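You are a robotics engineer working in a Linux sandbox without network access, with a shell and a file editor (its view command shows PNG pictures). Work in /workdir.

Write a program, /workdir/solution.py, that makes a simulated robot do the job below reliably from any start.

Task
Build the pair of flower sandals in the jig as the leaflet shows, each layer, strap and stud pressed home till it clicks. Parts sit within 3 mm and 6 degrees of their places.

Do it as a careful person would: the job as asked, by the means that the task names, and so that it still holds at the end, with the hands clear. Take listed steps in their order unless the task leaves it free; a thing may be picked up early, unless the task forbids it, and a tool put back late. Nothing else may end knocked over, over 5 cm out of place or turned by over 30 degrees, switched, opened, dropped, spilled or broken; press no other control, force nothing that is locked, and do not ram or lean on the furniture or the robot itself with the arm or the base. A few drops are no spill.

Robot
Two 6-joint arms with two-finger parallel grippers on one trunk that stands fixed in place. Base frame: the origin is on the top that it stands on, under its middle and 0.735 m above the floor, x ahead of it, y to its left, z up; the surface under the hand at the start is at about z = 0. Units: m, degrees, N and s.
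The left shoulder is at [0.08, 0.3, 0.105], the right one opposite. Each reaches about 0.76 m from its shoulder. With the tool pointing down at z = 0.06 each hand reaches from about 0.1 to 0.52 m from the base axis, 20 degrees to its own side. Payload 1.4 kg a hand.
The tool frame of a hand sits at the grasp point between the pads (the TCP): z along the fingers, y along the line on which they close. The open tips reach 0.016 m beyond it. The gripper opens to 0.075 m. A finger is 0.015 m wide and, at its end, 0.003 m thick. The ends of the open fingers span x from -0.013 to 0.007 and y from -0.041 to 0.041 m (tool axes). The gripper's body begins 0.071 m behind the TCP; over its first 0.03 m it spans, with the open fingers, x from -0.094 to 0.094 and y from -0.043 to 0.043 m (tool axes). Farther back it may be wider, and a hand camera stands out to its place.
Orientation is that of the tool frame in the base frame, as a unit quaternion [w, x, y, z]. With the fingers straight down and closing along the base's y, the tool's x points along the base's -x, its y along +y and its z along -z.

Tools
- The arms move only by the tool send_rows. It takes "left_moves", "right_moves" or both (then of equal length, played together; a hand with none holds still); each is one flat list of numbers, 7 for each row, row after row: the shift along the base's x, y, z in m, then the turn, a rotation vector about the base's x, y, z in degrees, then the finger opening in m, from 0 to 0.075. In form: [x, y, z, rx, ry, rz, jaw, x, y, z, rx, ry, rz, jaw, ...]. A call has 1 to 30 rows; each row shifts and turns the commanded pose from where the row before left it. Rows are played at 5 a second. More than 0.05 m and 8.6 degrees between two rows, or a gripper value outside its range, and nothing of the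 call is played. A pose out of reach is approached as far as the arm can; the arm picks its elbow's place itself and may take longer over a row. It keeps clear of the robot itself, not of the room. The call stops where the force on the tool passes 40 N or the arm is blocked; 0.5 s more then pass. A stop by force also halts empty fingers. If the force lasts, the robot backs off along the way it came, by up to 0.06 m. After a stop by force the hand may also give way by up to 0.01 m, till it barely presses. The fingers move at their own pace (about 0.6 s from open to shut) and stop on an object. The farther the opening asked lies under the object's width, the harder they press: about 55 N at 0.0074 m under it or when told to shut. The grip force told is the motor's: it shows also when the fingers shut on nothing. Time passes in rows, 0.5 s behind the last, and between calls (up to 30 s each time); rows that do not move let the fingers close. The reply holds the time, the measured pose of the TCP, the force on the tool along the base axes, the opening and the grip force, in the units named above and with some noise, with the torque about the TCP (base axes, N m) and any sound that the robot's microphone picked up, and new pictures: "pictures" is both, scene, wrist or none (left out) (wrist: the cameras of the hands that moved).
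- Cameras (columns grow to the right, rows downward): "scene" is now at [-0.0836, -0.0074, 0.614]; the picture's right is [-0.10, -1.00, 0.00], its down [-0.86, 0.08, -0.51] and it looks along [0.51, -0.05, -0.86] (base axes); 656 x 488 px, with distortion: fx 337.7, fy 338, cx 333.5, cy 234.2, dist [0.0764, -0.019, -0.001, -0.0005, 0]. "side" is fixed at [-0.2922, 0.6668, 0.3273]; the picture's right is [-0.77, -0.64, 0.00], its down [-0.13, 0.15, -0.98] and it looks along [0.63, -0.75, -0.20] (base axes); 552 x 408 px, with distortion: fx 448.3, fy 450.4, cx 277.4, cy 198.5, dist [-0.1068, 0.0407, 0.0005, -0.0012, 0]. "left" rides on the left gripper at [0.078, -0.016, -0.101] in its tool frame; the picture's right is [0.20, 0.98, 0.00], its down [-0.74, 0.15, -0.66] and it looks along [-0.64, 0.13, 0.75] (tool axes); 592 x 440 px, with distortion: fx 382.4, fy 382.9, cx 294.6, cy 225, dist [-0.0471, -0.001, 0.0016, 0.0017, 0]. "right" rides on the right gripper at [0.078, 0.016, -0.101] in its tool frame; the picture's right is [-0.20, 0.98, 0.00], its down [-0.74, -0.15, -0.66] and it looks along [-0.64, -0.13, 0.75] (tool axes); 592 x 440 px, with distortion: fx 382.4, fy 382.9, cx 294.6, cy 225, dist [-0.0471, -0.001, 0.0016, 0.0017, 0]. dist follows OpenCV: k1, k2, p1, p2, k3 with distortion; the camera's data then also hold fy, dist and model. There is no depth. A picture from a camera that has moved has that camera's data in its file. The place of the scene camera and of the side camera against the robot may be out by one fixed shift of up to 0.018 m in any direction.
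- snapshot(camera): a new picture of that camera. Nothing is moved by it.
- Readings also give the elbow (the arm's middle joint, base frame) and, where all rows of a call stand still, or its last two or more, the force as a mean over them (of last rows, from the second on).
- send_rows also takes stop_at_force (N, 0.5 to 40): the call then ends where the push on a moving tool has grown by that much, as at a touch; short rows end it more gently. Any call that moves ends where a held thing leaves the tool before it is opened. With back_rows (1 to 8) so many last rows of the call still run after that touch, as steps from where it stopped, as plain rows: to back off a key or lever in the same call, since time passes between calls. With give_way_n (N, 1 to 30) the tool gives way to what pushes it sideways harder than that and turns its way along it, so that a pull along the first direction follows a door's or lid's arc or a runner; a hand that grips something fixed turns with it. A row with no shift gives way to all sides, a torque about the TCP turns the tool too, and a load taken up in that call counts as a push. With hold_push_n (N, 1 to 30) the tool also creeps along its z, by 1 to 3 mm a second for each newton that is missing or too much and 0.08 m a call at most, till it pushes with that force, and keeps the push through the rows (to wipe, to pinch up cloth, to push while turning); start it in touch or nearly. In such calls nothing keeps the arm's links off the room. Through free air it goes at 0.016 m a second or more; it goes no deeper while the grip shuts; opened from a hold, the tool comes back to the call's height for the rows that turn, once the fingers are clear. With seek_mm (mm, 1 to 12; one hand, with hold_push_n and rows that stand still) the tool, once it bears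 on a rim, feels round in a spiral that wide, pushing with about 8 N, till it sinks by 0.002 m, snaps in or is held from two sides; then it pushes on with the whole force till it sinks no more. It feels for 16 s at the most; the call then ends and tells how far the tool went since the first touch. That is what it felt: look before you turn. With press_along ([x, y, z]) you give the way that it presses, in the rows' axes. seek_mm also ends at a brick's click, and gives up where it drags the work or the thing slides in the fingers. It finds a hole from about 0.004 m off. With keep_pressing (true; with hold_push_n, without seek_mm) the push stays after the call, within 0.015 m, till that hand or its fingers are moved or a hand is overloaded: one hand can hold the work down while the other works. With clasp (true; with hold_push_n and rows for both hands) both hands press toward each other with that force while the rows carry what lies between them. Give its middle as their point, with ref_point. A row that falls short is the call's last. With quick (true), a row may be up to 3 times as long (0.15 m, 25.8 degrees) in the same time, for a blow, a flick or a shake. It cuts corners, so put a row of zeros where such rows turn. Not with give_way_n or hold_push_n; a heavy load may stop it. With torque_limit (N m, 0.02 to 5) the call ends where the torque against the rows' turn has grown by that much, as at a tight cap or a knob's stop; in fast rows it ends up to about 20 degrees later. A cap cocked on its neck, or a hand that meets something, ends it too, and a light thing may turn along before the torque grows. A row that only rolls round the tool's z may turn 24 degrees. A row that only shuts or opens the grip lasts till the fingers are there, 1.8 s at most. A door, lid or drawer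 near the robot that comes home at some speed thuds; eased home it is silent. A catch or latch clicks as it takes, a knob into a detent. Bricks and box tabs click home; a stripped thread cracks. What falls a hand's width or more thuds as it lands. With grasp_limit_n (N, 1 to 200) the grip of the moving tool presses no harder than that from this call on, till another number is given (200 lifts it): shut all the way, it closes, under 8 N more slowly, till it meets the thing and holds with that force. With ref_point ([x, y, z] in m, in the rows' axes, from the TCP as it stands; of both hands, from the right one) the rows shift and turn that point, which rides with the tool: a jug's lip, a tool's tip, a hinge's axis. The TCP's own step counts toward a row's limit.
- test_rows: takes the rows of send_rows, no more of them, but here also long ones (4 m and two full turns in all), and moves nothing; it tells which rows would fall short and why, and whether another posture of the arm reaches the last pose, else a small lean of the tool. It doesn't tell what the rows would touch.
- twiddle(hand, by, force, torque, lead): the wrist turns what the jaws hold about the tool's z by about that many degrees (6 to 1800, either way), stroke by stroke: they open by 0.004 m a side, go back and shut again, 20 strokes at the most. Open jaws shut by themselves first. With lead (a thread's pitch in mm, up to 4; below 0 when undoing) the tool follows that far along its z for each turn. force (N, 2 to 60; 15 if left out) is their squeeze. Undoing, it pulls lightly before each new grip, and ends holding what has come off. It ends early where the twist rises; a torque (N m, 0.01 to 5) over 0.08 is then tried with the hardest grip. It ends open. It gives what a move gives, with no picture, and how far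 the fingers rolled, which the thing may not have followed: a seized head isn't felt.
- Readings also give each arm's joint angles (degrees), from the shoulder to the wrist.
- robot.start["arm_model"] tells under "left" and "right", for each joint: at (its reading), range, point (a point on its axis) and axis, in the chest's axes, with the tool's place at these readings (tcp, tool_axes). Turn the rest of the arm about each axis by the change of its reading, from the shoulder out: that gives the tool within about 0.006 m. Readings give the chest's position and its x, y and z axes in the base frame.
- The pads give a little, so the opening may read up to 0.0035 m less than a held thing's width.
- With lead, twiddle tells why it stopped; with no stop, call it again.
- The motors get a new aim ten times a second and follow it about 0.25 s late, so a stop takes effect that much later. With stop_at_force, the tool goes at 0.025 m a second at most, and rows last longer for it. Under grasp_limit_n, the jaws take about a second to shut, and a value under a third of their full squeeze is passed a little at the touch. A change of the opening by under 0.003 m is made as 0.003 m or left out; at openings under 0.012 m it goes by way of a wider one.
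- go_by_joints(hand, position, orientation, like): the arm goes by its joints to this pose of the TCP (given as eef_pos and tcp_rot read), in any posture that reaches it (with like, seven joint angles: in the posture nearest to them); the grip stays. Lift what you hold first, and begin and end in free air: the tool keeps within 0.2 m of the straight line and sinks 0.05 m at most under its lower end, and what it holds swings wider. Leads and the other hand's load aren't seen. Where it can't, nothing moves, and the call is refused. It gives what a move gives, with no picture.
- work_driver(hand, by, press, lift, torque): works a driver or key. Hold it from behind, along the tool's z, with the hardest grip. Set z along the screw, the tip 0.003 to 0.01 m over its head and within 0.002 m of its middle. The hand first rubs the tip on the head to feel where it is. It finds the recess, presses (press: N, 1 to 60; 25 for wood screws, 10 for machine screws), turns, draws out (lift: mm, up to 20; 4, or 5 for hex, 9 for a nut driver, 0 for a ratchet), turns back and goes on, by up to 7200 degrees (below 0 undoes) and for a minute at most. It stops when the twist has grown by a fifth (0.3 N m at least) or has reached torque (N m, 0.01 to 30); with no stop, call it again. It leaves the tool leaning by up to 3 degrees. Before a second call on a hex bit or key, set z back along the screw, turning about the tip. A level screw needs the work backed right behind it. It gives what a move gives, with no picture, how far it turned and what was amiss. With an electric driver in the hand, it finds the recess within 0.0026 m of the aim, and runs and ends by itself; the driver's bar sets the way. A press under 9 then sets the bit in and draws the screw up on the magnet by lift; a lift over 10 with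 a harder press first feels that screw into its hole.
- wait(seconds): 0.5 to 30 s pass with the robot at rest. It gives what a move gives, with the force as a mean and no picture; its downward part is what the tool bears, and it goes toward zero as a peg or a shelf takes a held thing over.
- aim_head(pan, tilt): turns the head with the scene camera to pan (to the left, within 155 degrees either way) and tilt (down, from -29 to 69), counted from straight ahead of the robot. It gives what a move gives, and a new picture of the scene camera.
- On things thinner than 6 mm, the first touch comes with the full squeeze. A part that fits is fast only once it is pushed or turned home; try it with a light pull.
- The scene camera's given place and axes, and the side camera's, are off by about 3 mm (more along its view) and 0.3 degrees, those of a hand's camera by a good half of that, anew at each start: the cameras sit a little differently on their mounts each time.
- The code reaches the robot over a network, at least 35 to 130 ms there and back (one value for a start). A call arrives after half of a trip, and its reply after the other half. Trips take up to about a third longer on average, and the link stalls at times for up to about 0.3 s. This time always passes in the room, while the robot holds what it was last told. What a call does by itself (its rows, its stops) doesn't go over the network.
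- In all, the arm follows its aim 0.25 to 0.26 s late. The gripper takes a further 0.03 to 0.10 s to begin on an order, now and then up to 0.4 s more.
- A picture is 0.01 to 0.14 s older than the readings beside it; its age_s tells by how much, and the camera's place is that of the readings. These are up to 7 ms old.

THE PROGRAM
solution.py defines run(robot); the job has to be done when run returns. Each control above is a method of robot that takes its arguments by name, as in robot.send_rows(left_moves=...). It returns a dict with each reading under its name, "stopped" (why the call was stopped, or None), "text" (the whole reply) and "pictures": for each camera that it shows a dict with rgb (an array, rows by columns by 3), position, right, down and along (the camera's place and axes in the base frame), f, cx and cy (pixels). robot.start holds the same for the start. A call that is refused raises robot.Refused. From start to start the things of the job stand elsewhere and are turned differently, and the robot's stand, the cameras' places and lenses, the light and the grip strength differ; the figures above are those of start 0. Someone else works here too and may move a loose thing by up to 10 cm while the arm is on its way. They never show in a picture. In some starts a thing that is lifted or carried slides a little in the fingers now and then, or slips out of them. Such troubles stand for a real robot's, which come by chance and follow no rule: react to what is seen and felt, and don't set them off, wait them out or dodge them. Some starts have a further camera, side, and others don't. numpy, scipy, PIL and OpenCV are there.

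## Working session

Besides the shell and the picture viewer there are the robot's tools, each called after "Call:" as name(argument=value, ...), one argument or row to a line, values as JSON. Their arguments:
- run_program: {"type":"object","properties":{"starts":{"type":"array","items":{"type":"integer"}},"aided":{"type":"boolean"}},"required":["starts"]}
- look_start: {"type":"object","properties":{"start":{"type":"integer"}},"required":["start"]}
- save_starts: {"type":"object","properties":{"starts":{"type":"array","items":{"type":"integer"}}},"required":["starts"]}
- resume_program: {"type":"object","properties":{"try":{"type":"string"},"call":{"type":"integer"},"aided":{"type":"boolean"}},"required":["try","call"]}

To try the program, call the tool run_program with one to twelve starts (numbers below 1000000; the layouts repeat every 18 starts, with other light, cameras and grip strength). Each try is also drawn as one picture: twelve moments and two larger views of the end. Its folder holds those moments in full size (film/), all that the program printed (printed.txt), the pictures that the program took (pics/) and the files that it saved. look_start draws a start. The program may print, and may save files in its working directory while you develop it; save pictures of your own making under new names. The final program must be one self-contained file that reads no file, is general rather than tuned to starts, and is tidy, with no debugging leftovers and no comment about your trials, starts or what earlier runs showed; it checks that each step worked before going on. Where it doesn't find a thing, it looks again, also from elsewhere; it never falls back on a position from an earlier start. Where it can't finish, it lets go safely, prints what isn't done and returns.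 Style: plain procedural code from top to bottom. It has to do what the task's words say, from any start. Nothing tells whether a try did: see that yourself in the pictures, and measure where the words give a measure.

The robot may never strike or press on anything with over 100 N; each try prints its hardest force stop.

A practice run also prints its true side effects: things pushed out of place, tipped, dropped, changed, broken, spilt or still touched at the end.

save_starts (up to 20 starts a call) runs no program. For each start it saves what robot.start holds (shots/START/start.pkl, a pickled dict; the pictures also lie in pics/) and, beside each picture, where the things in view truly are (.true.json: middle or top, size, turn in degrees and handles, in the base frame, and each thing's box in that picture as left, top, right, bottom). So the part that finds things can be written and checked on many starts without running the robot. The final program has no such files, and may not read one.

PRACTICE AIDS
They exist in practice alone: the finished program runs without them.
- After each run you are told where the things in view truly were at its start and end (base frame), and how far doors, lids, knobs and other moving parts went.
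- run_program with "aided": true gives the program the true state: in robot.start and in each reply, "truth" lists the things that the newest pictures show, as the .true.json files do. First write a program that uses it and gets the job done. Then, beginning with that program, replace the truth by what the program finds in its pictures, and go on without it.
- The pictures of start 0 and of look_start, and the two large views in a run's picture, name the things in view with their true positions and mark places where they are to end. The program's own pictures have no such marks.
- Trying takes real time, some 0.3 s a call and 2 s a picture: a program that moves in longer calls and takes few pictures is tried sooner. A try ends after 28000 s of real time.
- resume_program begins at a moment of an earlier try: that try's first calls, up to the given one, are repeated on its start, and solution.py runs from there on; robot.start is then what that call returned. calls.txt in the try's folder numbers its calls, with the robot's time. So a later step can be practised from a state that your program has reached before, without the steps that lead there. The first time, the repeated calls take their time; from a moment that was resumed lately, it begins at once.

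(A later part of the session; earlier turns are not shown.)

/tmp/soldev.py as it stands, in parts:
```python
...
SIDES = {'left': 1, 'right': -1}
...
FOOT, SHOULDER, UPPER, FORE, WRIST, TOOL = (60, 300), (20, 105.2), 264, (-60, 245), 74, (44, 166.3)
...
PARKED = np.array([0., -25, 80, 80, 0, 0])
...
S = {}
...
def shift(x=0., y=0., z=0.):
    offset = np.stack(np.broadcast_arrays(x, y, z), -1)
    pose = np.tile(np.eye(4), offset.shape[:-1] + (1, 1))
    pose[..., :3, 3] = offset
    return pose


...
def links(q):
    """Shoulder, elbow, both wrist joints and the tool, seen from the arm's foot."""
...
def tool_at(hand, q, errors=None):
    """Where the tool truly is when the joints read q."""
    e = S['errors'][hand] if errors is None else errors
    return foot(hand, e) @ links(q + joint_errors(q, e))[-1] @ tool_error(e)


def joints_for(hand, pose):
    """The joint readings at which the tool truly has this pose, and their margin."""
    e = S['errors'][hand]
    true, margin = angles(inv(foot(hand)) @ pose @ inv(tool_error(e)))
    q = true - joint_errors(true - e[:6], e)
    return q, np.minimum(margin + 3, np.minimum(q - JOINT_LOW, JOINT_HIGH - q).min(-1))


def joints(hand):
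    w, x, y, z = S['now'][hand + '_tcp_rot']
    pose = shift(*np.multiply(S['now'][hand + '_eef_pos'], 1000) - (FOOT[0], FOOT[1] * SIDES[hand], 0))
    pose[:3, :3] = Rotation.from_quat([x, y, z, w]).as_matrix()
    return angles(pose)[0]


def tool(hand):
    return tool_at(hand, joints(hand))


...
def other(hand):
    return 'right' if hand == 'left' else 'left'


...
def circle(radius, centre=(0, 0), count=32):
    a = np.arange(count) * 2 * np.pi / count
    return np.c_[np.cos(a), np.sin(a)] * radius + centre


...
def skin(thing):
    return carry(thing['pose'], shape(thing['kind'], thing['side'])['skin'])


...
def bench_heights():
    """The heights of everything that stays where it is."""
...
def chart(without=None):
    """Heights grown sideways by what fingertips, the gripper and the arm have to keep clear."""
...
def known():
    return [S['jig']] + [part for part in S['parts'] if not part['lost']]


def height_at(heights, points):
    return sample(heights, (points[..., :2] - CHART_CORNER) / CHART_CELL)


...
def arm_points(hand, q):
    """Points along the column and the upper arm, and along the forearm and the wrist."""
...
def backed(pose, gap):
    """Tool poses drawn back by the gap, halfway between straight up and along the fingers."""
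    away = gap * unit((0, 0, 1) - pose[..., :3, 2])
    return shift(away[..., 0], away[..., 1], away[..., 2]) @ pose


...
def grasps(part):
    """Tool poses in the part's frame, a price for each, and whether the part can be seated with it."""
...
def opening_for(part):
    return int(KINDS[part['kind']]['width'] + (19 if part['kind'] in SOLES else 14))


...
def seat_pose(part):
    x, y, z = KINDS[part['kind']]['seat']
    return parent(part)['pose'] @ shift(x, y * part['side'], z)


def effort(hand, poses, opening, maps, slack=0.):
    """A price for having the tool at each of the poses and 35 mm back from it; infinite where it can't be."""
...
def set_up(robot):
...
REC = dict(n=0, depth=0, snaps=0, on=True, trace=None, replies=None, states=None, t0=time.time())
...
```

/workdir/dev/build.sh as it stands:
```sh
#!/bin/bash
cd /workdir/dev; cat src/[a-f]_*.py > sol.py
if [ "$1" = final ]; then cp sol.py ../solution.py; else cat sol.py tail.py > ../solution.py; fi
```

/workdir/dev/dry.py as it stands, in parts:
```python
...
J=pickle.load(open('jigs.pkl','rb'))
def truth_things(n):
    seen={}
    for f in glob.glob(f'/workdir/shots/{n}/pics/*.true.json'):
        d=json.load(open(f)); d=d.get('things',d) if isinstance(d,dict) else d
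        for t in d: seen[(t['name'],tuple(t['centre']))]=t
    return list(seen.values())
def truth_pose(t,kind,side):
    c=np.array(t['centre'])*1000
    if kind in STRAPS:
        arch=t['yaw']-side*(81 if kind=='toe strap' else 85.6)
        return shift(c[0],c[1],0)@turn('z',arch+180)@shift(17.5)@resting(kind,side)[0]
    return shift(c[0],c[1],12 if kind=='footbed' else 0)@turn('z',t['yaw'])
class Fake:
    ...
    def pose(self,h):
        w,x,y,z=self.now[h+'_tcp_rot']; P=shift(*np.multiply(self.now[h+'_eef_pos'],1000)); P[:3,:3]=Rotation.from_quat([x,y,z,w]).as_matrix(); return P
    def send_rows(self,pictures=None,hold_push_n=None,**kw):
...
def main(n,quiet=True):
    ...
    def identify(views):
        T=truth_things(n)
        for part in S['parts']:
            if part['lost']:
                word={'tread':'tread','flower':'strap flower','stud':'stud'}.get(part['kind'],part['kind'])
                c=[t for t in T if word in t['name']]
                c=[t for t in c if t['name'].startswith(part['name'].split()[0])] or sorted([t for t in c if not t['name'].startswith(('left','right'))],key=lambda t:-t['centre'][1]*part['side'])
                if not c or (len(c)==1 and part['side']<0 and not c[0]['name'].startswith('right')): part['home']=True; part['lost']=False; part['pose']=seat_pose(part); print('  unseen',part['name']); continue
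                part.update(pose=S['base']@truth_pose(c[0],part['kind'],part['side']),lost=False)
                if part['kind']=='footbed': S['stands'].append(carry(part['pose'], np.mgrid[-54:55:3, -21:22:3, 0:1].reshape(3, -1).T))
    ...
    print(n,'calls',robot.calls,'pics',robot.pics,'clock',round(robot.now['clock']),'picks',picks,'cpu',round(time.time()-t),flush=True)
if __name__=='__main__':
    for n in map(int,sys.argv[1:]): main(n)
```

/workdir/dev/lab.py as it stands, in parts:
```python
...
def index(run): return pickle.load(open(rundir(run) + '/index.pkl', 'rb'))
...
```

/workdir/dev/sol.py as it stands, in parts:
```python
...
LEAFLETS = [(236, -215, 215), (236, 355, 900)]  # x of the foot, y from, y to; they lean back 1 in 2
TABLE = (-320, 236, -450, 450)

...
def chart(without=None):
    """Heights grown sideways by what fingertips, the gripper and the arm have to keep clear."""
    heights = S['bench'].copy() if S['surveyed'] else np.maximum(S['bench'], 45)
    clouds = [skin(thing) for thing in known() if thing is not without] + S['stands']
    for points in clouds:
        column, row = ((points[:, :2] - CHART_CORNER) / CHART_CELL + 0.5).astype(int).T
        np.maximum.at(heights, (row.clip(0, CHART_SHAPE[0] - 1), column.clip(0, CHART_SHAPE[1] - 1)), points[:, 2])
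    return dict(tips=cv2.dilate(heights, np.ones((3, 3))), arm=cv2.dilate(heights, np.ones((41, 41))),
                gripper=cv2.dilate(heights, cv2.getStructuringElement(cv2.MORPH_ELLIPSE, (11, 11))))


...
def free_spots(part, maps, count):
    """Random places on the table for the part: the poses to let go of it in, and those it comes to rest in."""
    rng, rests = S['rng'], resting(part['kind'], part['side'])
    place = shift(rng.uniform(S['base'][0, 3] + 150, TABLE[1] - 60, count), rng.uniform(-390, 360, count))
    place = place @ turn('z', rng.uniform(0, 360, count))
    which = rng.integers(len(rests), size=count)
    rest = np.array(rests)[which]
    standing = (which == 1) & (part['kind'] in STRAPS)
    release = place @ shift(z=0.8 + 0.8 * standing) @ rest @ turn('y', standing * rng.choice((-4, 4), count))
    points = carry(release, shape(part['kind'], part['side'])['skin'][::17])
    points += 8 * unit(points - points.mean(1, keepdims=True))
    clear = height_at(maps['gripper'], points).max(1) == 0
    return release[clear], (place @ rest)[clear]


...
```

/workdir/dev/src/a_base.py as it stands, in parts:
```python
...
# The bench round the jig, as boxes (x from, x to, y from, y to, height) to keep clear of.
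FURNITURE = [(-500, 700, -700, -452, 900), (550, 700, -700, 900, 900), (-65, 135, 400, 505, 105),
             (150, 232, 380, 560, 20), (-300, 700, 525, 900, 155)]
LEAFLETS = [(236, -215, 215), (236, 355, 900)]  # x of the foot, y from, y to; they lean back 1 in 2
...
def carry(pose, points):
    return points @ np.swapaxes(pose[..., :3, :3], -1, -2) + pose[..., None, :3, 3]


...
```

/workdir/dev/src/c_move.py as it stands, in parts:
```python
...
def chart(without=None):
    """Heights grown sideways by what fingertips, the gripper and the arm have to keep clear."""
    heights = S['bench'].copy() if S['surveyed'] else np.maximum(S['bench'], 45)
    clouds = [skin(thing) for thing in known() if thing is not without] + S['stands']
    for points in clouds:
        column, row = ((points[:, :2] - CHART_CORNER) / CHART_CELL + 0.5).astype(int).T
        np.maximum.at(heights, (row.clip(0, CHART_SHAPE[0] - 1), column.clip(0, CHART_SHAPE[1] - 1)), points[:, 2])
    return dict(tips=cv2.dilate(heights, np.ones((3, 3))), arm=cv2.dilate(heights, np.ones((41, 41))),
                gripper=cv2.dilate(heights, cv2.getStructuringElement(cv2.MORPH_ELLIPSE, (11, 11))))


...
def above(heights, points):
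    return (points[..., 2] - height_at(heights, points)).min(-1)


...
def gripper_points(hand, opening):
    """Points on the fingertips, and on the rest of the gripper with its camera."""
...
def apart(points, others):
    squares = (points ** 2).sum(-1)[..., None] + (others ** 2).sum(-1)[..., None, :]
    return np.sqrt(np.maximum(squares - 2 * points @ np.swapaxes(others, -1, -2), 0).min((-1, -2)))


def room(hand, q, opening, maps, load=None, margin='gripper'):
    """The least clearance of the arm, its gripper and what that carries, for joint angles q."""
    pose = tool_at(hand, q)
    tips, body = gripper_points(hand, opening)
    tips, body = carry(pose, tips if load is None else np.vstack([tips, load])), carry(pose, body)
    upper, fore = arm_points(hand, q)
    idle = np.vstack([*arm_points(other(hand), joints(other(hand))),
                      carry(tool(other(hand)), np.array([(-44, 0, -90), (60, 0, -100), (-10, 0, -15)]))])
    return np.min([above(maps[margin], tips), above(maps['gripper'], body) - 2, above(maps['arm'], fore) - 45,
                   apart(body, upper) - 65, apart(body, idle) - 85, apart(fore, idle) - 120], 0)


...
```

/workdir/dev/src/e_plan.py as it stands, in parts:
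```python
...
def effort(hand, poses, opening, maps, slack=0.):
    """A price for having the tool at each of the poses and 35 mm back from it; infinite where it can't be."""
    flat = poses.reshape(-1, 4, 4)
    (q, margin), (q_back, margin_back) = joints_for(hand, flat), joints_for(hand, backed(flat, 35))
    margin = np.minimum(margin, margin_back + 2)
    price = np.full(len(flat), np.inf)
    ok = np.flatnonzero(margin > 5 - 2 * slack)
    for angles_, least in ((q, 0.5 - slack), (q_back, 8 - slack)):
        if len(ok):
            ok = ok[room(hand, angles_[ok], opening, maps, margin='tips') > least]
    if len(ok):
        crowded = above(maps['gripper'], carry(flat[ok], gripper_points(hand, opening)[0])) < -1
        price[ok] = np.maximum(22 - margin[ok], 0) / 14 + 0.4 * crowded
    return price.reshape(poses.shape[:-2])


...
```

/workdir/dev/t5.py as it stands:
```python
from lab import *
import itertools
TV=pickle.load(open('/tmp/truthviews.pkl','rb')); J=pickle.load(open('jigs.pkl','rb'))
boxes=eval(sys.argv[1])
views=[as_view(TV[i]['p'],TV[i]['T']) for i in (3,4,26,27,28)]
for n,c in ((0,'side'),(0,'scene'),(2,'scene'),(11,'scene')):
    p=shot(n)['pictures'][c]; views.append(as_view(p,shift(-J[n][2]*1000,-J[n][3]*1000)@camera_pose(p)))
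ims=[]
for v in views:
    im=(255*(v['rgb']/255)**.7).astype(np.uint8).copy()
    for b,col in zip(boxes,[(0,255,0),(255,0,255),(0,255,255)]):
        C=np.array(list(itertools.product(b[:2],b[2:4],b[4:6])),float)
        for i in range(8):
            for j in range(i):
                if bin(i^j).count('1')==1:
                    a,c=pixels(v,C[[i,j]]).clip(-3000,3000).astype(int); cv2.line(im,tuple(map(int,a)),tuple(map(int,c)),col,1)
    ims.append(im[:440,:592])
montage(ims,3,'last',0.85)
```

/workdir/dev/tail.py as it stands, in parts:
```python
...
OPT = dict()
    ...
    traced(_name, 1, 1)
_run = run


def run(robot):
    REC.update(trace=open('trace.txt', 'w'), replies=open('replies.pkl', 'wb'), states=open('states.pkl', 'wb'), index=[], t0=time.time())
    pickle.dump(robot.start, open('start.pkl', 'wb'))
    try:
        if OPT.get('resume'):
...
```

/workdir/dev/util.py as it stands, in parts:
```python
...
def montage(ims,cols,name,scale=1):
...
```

View /workdir/view/last.png

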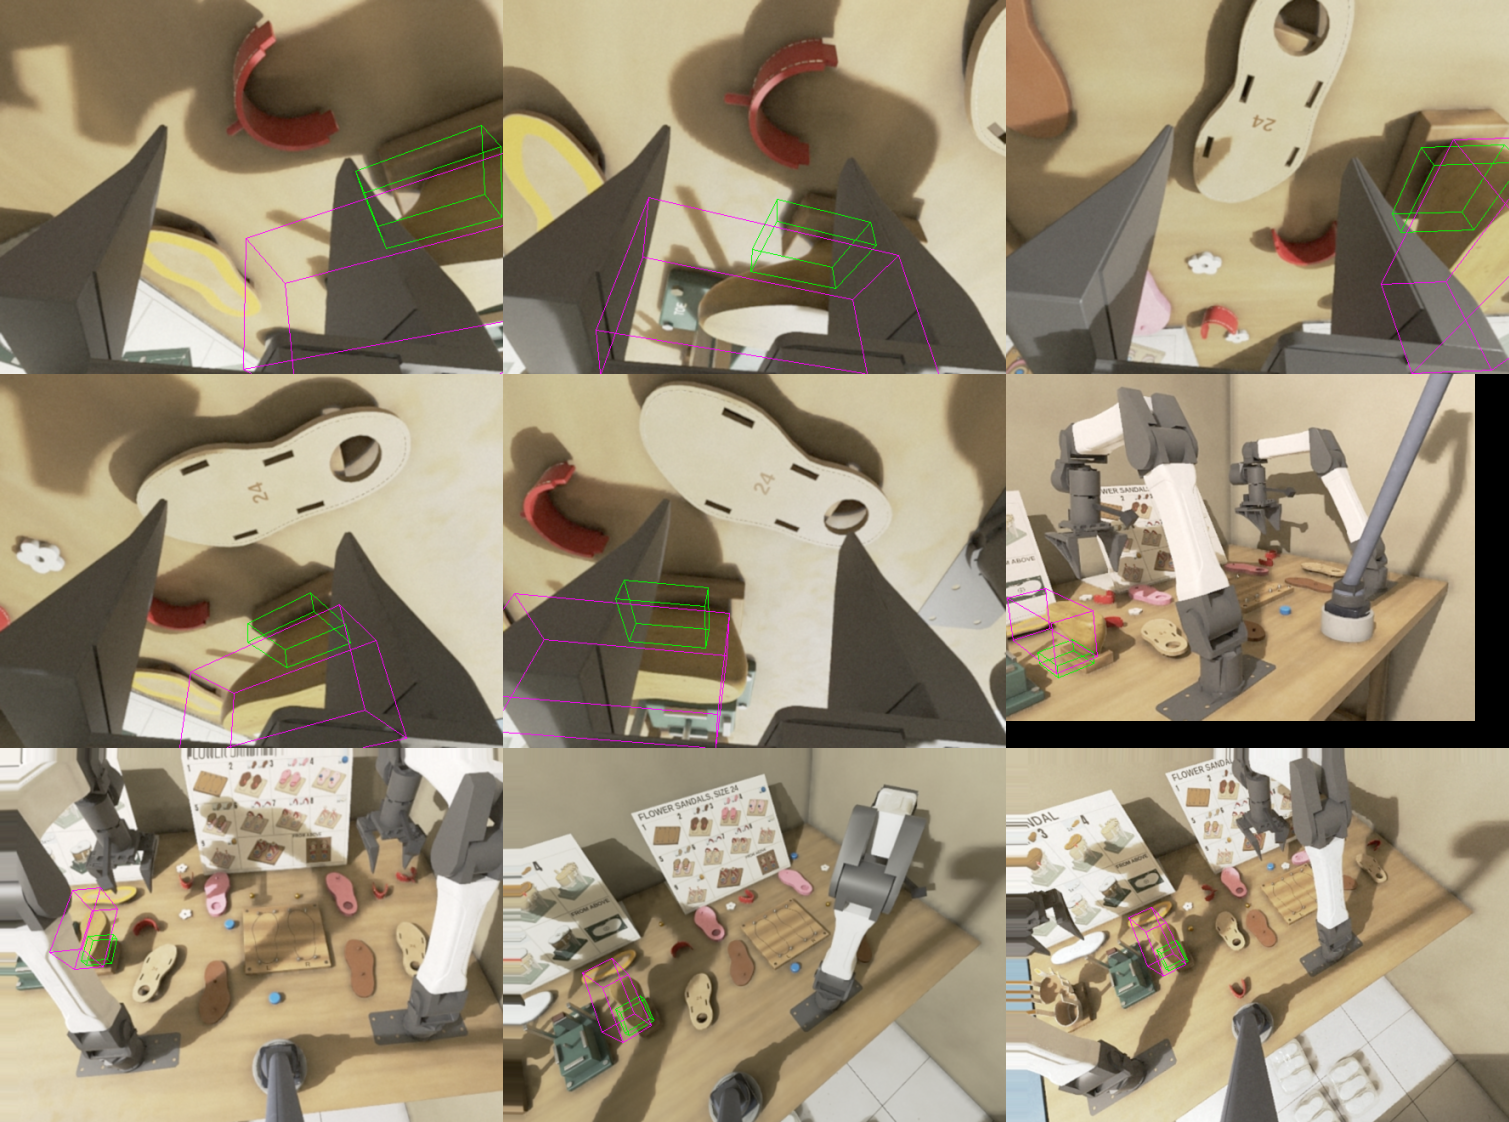

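```bash
cd /workdir/dev; python t5.py "[(-58,38,410,475,0,18),(-58,95,415,478,18,88)]"
```

```text
(no output)
```

View /workdir/view/last.png

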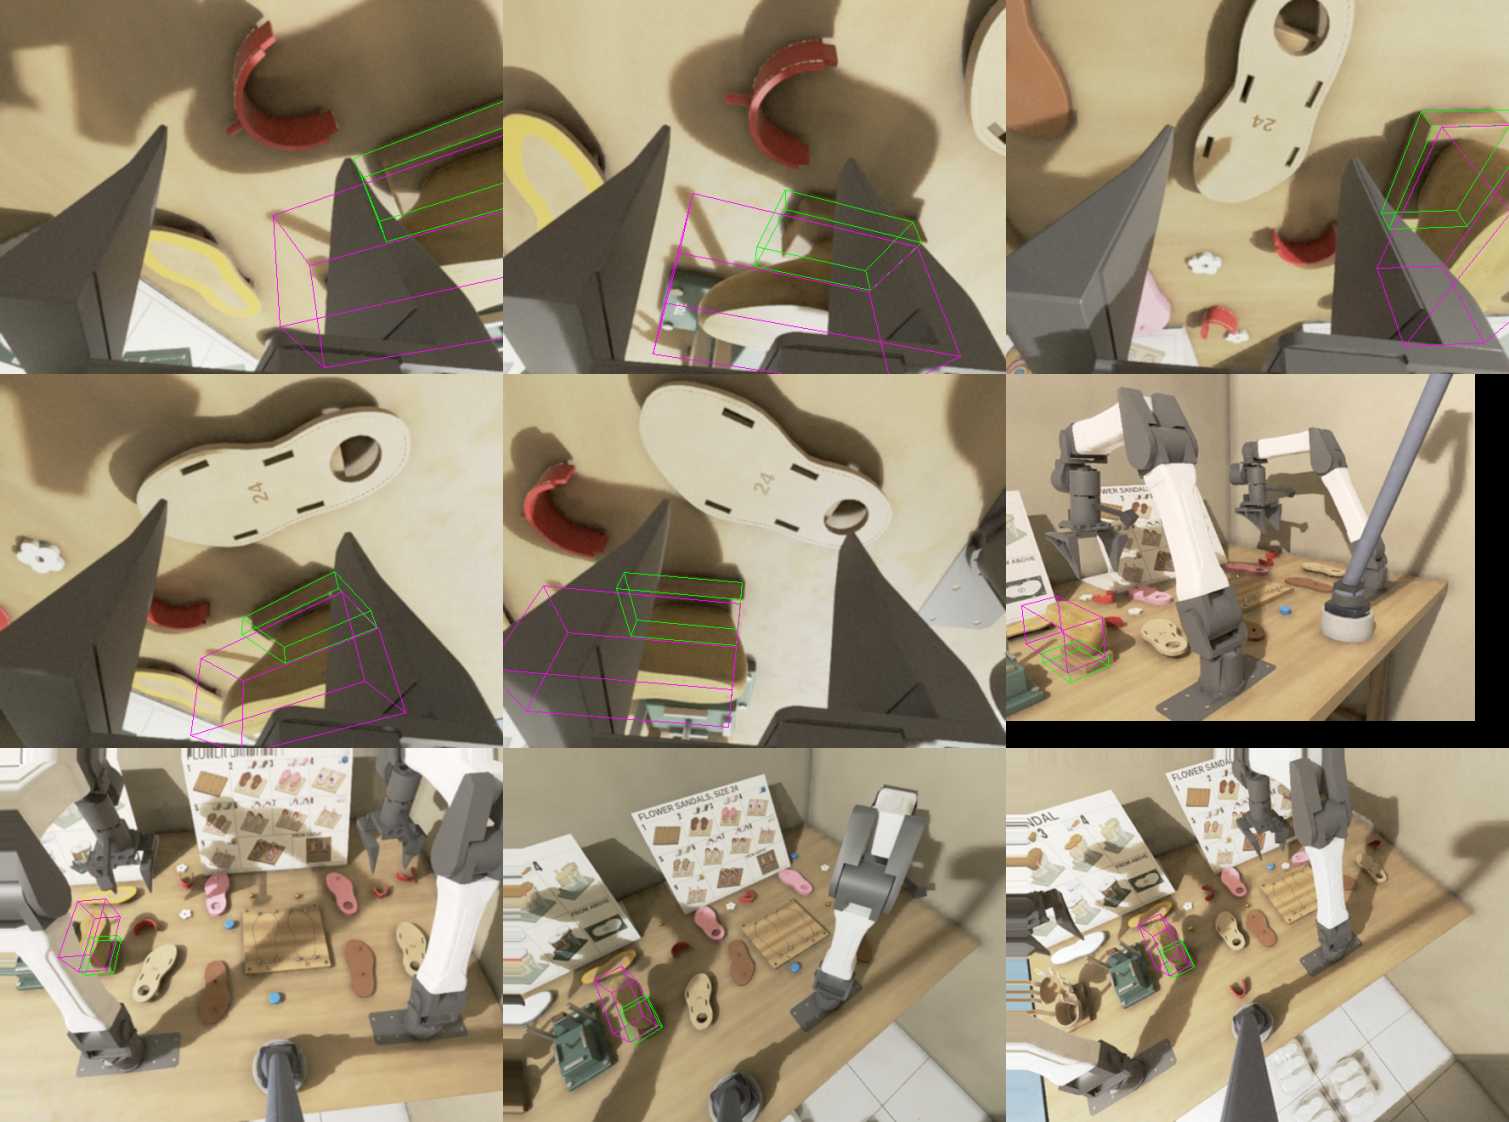

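```bash
cd /workdir/dev; python - <<'EOF'
import re
def sub(f,a,b,cnt=1):
    s=open('src/'+f).read(); assert a in s,(f,a); open('src/'+f,'w').write(s.replace(a,b,cnt))
sub('a_base.py',"""(550, 700, -700, 900, 900), (-65, 135, 400, 505, 105),
             (150,""","""(550, 700, -700, 900, 900), (-62, 40, 408, 480, 20),
             (-62, 95, 414, 480, 90), (150,""")
sub('c_move.py',"""    return dict(tips=cv2.dilate(heights, np.ones((3, 3))), arm=cv2.dilate(heights, np.ones((41, 41))),
                gripper=cv2.dilate(heights, cv2.getStructuringElement(cv2.MORPH_ELLIPSE, (11, 11))))
""","""    tips, tight, wide = (cv2.dilate(heights, cv2.getStructuringElement(cv2.MORPH_ELLIPSE, (n, n))) for n in (3, 7, 13))
    return dict(tips=tips, tight=tight, wide=wide, arm=cv2.dilate(heights, np.ones((41, 41))))
""")
sub('c_move.py',"def room(hand, q, opening, maps, load=None, margin='gripper'):","def room(hand, q, opening, maps, load=None, close=False):")
sub('c_move.py',"""    return np.min([above(maps[margin], tips), above(maps['gripper'], body) - 2, above(maps['arm'], fore) - 45,
                   apart(body""","""    return np.min([above(maps['tips' if close else 'wide'], tips), above(maps['tight' if close else 'wide'], body) - 2,
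                   above(maps['arm'], fore) - 45, apart(body""")
sub('e_plan.py',"margin='tips'","close=True")
sub('e_plan.py',"above(maps['gripper'], carry(flat[ok], gripper_points(hand, opening)[0])) < -1","above(maps['wide'], carry(flat[ok], np.vstack(gripper_points(hand, opening)))) < -1")
sub('e_plan.py',"maps['gripper']","maps['wide']")
EOF
cat > ed.py <<'EOF'
def sub(f,a,b):
    import glob
    f=glob.glob('/workdir/dev/src/'+f+'*')[0] if len(f)==1 else '/workdir/dev/'+f
    s=open(f).read(); assert s.count(a)==1,(f,s.count(a),a); open(f,'w').write(s.replace(a,b))
EOF
grep -n "'gripper'" src/*; ./build.sh; (timeout 550 python dry.py 0 1 2 3 4 5 6 7 8 > /tmp/a.txt 2>&1 &  timeout 550 python dry.py 9 10 11 12 13 14 15 16 17 > /tmp/b.txt 2>&1; wait); cat /tmp/a.txt /tmp/b.txt | uniq | cut -c1-150
```

```text
the left arm has no free way
no grasp of the left toe strap leads to its seat
giving up
Not done: left toe strap, right toe strap, left instep strap, right instep strap, left flower, right flower, left stud, right stud
0 calls 254 pics 110 clock 506 picks 9 cpu 9
no grasp of the left cushion leads to its seat
giving up
Not done: left cushion, right cushion, left footbed, right footbed, left toe strap, right toe strap, left instep strap, right instep strap, left flowe
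1 calls 137 pics 61 clock 280 picks 4 cpu 9
no grasp of the left cushion leads to its seat
giving up
Not done: left cushion, right cushion, left footbed, right footbed, left toe strap, right toe strap, left instep strap, right instep strap, left flowe
2 calls 141 pics 59 clock 274 picks 5 cpu 8
  unseen right instep strap
no grasp of the right cushion leads to its seat
giving up
Not done: right cushion, left footbed, right footbed, left toe strap, right toe strap, left instep strap, left flower, right flower, left stud, right 
3 calls 170 pics 68 clock 350 picks 6 cpu 8
no grasp of the right tread leads to its seat
giving up
Not done: right tread, left midsole, right midsole, left cushion, right cushion, left footbed, right footbed, left toe strap, right toe strap, left in
4 calls 71 pics 39 clock 183 picks 1 cpu 2
no grasp of the right toe strap leads to its seat
giving up
Not done: right toe strap, left instep strap, right instep strap, left flower, right flower, left stud, right stud
5 calls 264 pics 98 clock 477 picks 11 cpu 9
no grasp of the right tread leads to its seat
no grasp of the right midsole leads to its seat
no grasp of the right toe strap leads to its seat
giving up
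Not done: right toe strap, left instep strap, right instep strap, left flower, right flower, left stud, right stud
6 calls 273 pics 99 clock 484 picks 12 cpu 9
no grasp of the right midsole leads to its seat
no grasp of the right footbed leads to its seat
no grasp of the right toe strap leads to its seat
giving up
Not done: right toe strap, left instep strap, right instep strap, left flower, right flower, left stud, right stud
7 calls 270 pics 99 clock 481 picks 12 cpu 9
no grasp of the right footbed leads to its seat
giving up
Not done: right footbed, left toe strap, right toe strap, left instep strap, right instep strap, left flower, right flower, left stud, right stud
8 calls 189 pics 73 clock 336 picks 7 cpu 5
no grasp of the right midsole leads to its seat
no grasp of the right footbed leads to its seat
giving up
Not done: right footbed, left toe strap, right toe strap, left instep strap, right instep strap, left flower, right flower, left stud, right stud
9 calls 209 pics 81 clock 395 picks 8 cpu 5
no grasp of the left instep strap leads to its seat
giving up
Not done: left instep strap, right instep strap, left flower, right flower, left stud, right stud
10 calls 318 pics 115 clock 563 picks 15 cpu 10
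no grasp of the right cushion leads to its seat
giving up
Not done: right cushion, left footbed, right footbed, left toe strap, right toe strap, left instep strap, right instep strap, left flower, right flowe
11 calls 152 pics 64 clock 292 picks 5 cpu 8
no grasp of the right toe strap leads to its seat
giving up
Not done: right toe strap, left instep strap, right instep strap, left flower, right flower, left stud, right stud
12 calls 277 pics 104 clock 475 picks 13 cpu 10
no grasp of the left toe strap leads to its seat
giving up
Not done: left toe strap, right toe strap, left instep strap, right instep strap, left flower, right flower, left stud, right stud
13 calls 215 pics 83 clock 388 picks 8 cpu 7
no grasp of the left tread leads to its seat
giving up
Not done: left tread, right tread, left midsole, right midsole, left cushion, right cushion, left footbed, right footbed, left toe strap, right toe st
14 calls 45 pics 35 clock 156 picks 0 cpu 2
no grasp of the right cushion leads to its seat
giving up
Not done: right cushion, left footbed, right footbed, left toe strap, right toe strap, left instep strap, right instep strap, left flower, right flowe
15 calls 157 pics 67 clock 309 picks 5 cpu 9
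the right arm has no free way
the left arm has no free way
no grasp of the right tread leads to its seat
no grasp of the left instep strap leads to its seat
giving up
Not done: left instep strap, right instep strap, left flower, right flower, left stud, right stud
16 calls 331 pics 124 clock 605 picks 15 cpu 12
the right arm has no free way
no grasp of the right footbed leads to its seat
no grasp of the left toe strap leads to its seat
giving up
Not done: left toe strap, right toe strap, left instep strap, right instep strap, left flower, right flower, left stud, right stud
17 calls 273 pics 102 clock 470 picks 13 cpu 8
```

```bash
cd /workdir/dev; cat > t6.py <<'EOF'
from dry import *
import dry, lab
def layout(n):
    robot=Fake(n); REC['fits']=False; REC['trace']=open('/dev/null','w')
    set_up(robot); S['base']=shift(-J[n][2]*1000,-J[n][3]*1000); S['bench']=bench_heights(); S['surveyed']=True
    for h in SIDES:
        P=shift(FOOT[0],FOOT[1]*SIDES[h])@links(PARKED)[-1]; x,y,z,w=Rotation.from_matrix(P[:3,:3]).as_quat(); S['now'][h+'_tcp_rot']=[w,x,y,z]; S['now'][h+'_eef_pos']=P[:3,3]/1000
    T=truth_things(n)
    for part in S['parts']:
        word={'tread':'tread','flower':'strap flower','stud':'stud'}.get(part['kind'],part['kind'])
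        c=[t for t in T if word in t['name']]
        c=[t for t in c if t['name'].startswith(part['name'].split()[0])] or sorted([t for t in c if not t['name'].startswith(('left','right'))],key=lambda t:-t['centre'][1]*part['side'])
        if not c or (len(c)==1 and part['side']<0 and not c[0]['name'].startswith('right')): continue
        part.update(pose=S['base']@truth_pose(c[0],part['kind'],part['side']),lost=False)
        if part['kind']=='footbed': S['stands'].append(carry(part['pose'], np.mgrid[-54:55:3, -21:22:3, 0:1].reshape(3, -1).T))
def terms(hand,q,opening,maps):
    pose = tool_at(hand, q); tips, body = gripper_points(hand, opening); tips, body = carry(pose, tips), carry(pose, body)
    upper, fore = arm_points(hand, q)
    idle = np.vstack([*arm_points(other(hand), joints(other(hand))), carry(tool(other(hand)), np.array([(-44, 0, -90), (60, 0, -100), (-10, 0, -15)]))])
    return np.array([above(maps['tips'], tips), above(maps['tight'], body) - 2, above(maps['arm'], fore) - 45, apart(body, upper) - 65, apart(body, idle) - 85, apart(fore, idle) - 120]).T
def draw(n):
    im=np.full((900,620,3),255,np.uint8); h=S['bench']
    g=np.dstack(np.meshgrid(np.arange(620)-340.,np.arange(900)-450.)); im[:]=(255-np.minimum(height_at(h,g),200)*.6-30*(height_at(h,g)>0))[...,None]
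    for t in known():
        col={'jig':(150,120,60),'tread':(150,70,20),'midsole':(255,120,180),'footbed':(200,180,60),'cushion':(0,80,255),'flower':(0,180,0),'stud':(0,0,0)}.get(t['kind'],(255,0,0))
        for x,y,_ in skin(t): cv2.circle(im,(int(x+340),int(y+450)),2,col,-1)
    im=np.ascontiguousarray(im.transpose(1,0,2)[::-1,::-1]); cv2.putText(im,str(n),(10,600),0,1.5,(0,0,0),3); return im
if __name__=='__main__':
  ims=[]
  for n in range(18):
    layout(n); ims.append(draw(n))
    for part in S['parts']:
        if part['lost']: part['pose']=seat_pose(part); part['lost']=False; continue
        maps,(grips,prices,seating)=chart(part),grasps(part)
        E=np.array([effort(h,part['pose']@grips,opening_for(part),maps) for h in SIDES])
        if not np.isfinite(E).any():
            best=[]
            for h in SIDES:
                P=part['pose']@grips; q,m=joints_for(h,P); t=terms(h,q,opening_for(part),maps); qb,mb=joints_for(h,backed(P,35)); tb=terms(h,qb,opening_for(part),maps).min(1)
                sc=np.minimum(np.minimum(m-5,mb-3),np.minimum(t.min(1),tb-8)); i=sc.argmax(); best.append((sc[i],h,i,round(m[i]),round(mb[i]),t[i].round(),round(tb[i]),q[i].round()))
            print(n,part['name'],(inv(S['base'])@part['pose'])[:2,3].round(),*max(best,key=lambda b:b[0])[1:])
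        part['pose']=seat_pose(part)
  montage(ims[:9],3,'lay0',.58); montage(ims[9:],3,'lay1',.58)
EOF
python t6.py | cut -c1-200
```

```text
0 left toe strap [356. 304.] left 15 34 26 [  4. -19.  10. 100. 524. 492.] 16 [  7.  19. 106.  54.   9.  -3.]
0 left instep strap [535. 218.] left 8 60 60 [  0.  13.  91. 257. 470. 393.] 32 [-19.  26. 105.   9. -28. -12.]
1 left cushion [603. 197.] right 32 -9 -9 [-25.   5.  75. 160. 273. 205.] 3 [43. 77. 14. 59.  4.  7.]
1 right footbed [ 210. -327.] right 6 26 17 [ 13.  43.  80.  -4. 494. 485.] -3 [ -3.  -1. 132.  62.   4. -17.]
1 left toe strap [614. 276.] right 6 -9 -9 [-26. -18.  44. 206. 227. 244.] -1 [ 40.  80.  14.  49. -36. -26.]
1 left flower [415. -45.] left 21 15 6 [-13.  21.  58. 192. 244. 238.] 21 [-38.  54.  51.  73.  30.  85.]
2 left cushion [ 181. -289.] right 5 29 22 [  6.  13.  65.   0. 425. 470.] 1 [ -7. -23. 146.  56.   0.  36.]
2 right cushion [ 581. -592.] right 24 -9 -9 [ -9.  -6.  13. 166. 798. 652.] 21 [-34.  74.  14.  80. -28. -65.]
2 left instep strap [ 507. -319.] right 8 56 55 [  0. -22.  91. 217. 585. 507.] -12 [-13.  22. 112.  11. -32. -19.]
2 right instep strap [ 325. -712.] right 20 -27 -27 [  2.  24.  60. 252. 817. 583.] 36 [ -54.   24.  109.   22.    2. -145.]
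4 right tread [ 222. -317.] right 6 28 20 [  1.  31.  67.  -4. 489. 486.] 0 [ -5.   4. 131.  60.   1.  -5.]
4 left instep strap [496. 158.] left 15 -15 -18 [ -3. -22.  92.  75. 399. 387.] 26 [-19.  73.  14. 103.   8.  51.]
5 right toe strap [ 589. -392.] right 20 -20 -20 [  3.  26.  55. 264. 597. 494.] 38 [  -4.   36.   89.   33.    8. -138.]
5 left instep strap [498. 318.] left 12 -4 -20 [  3. -13.   9. 147. 546. 522.] 16 [  8.  58.  42.  92.  -1. -85.]
7 right toe strap [ 584. -385.] right 15 -12 -15 [-14.  24.  76. 107. 585. 530.] 13 [ -5.  74.  14. 100.  -3. -70.]
8 right footbed [ 203. -337.] right 6 26 17 [ 13.  43.  80.  -6. 503. 488.] -4 [ -6.  -2. 134.  62.   5. -19.]
8 left instep strap [566. 201.] right 16 -9 -9 [-27.   7.  77. 180. 249. 201.] 1 [43. 76. 14. 65.  2. 36.]
9 right footbed [ 207. -300.] left 6 -9 -9 [-14.   4.  48. 134. -14.  48.] 0 [-70.  76.  14.  93.  14. -76.]
9 left instep strap [512. 263.] left 23 36 29 [  2. -14.  17. 186. 535. 486.] 20 [ 1. 39. 75. 52. 22. 27.]
11 right cushion [ 613. -633.] right 10 -9 -9 [-19. -13.  10. 131. 771. 630.] 7 [ -28.   75.   14.   91.   -0. -123.]
11 right instep strap [ 336. -710.] right 20 -26 -26 [  2.  12.  60. 254. 817. 584.] 36 [ -52.   25.  107.   22.    3. -144.]
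13 left toe strap [562. 260.] right 11 -9 -9 [-27. -29.   6. 149. 215. 278.] -7 [ 37.  83.  14.  90. -38.  93.]
13 right flower [ 466. -420.] left 26 -9 -9 [-41. -28.  58. 160. 151.  92.] -27 [-60.  79.  14.  58.   6.  11.]
14 left tread [168.  67.] left 5 -1 -2 [-10.  34.  87.  97. 179. 220.] 35 [ -72.    9.  120.   65.  -27. -119.]
14 right tread [ 196. -169.] right 4 19 16 [ -7.  34.  87.  36. 279. 323.] 35 [ 64. -14. 142.  56.  30.  99.]
14 right footbed [ 212. -327.] right 6 26 18 [ 13.  43.  80.   4. 482. 480.] 5 [  0.  -2. 133.  62.   6. -23.]
14 left instep strap [585. 215.] left 6 68 67 [ -0.  -8.  87. 285. 481. 441.] 31 [ -9.  28. 107.  -6.   4.  20.]
15 left instep strap [531. 180.] right 20 -9 -9 [-23. -14.  35. 139. 212. 119.] 3 [  55.   79.   14.   89.   25. -117.]
17 left toe strap [588. 252.] right 6 -9 -9 [-19. -11.  55. 206. 225. 240.] 7 [ 40.  80.  14.  47. -33. -22.]
17 right instep strap [ 630. -287.] right 11 -12 -11 [  0.  -3.  33. 301. 602. 511.] 30 [ -9.  40.  92.  14. -22. 130.]
```

View /workdir/view/lay0.png

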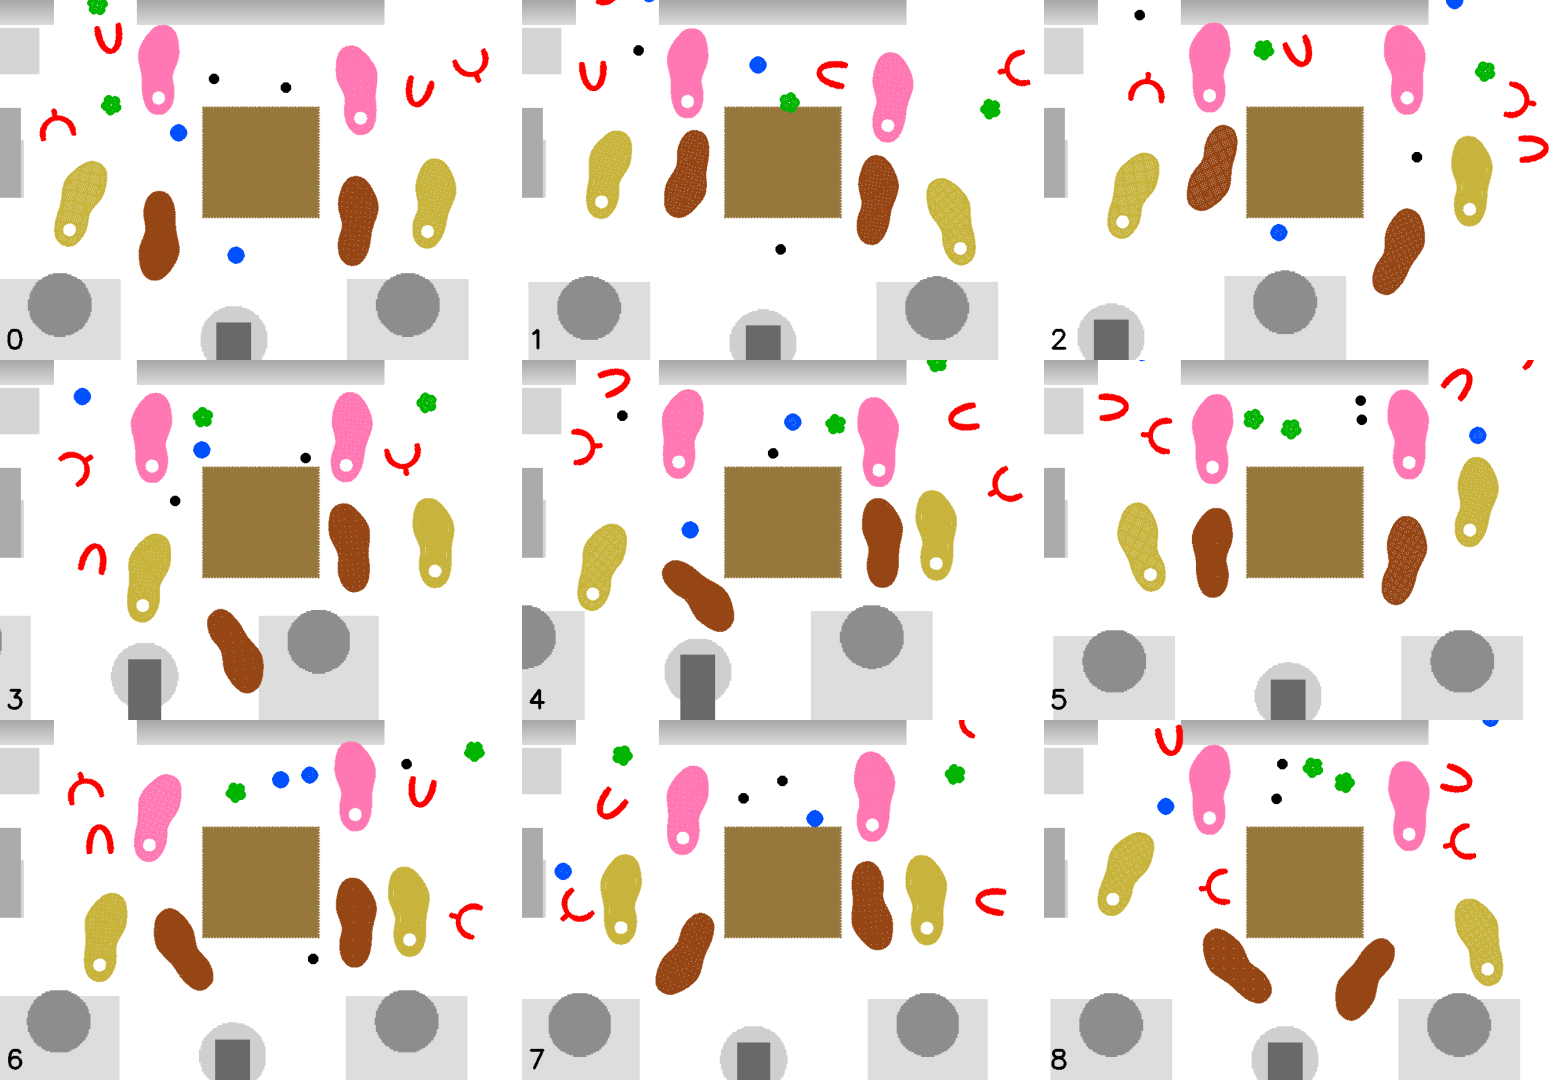

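View /workdir/view/lay1.png

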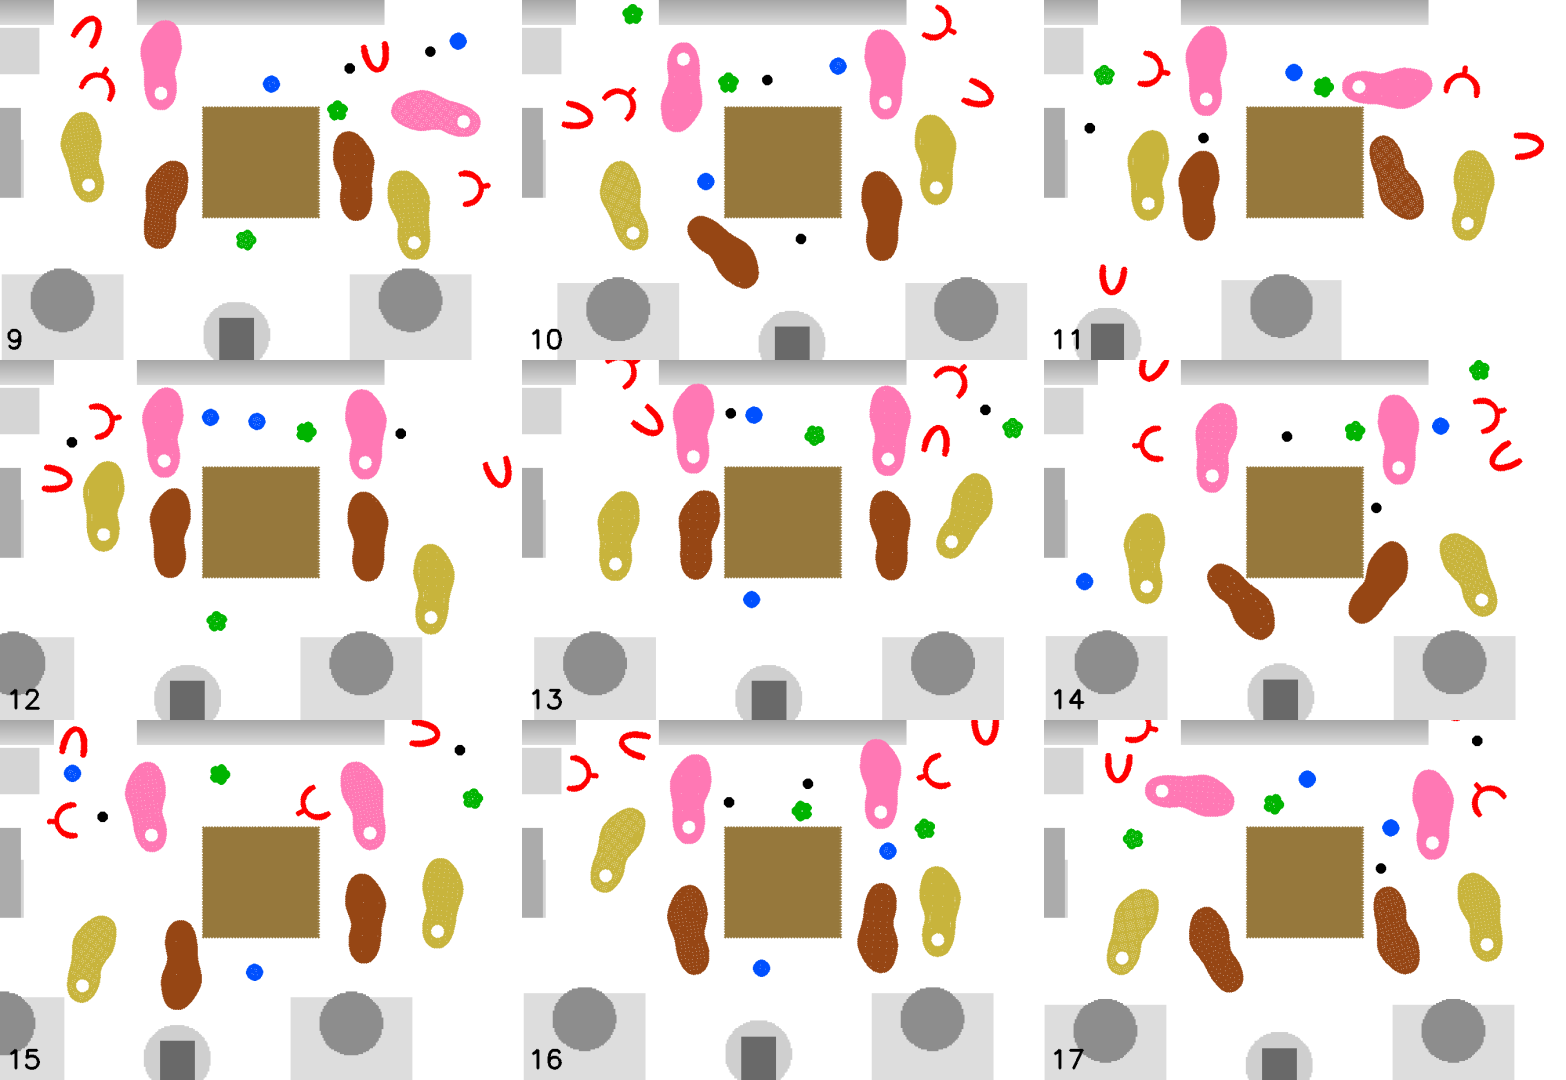

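```bash
cd /workdir/dev; python - <<'EOF'
from ed import sub
sub('a',"TABLE = (-320, 236, -450, 450)","TABLE = (-320, 400, -450, 450)")
sub('e',"TABLE[1] - 60","LEAFLETS[0][0] - 40")
sub('tail.py',"_run = run\n","""_run = run
_fit_part = fit_part


def fit_part(part):
    if S['parts'].index(part) < OPT.get('parts', 99): _fit_part(part)
""")
sub('tail.py',"S['parts'].index(part)","[p is part for p in S['parts']].index(True)")
EOF
cat > build.sh <<'EOF'
#!/bin/bash
cd /workdir/dev; cat src/[a-f]_*.py > sol.py
if [ "$1" = final ]; then cp sol.py ../solution.py; else (cat sol.py; sed "s/^#OPTS/OPT.update($1)/" tail.py) > ../solution.py; fi
EOF
./build.sh parts=0; grep -n "^OPT" ../solution.py
```

```text
1543:OPT = dict()
1544:OPT.update(parts=0)
```

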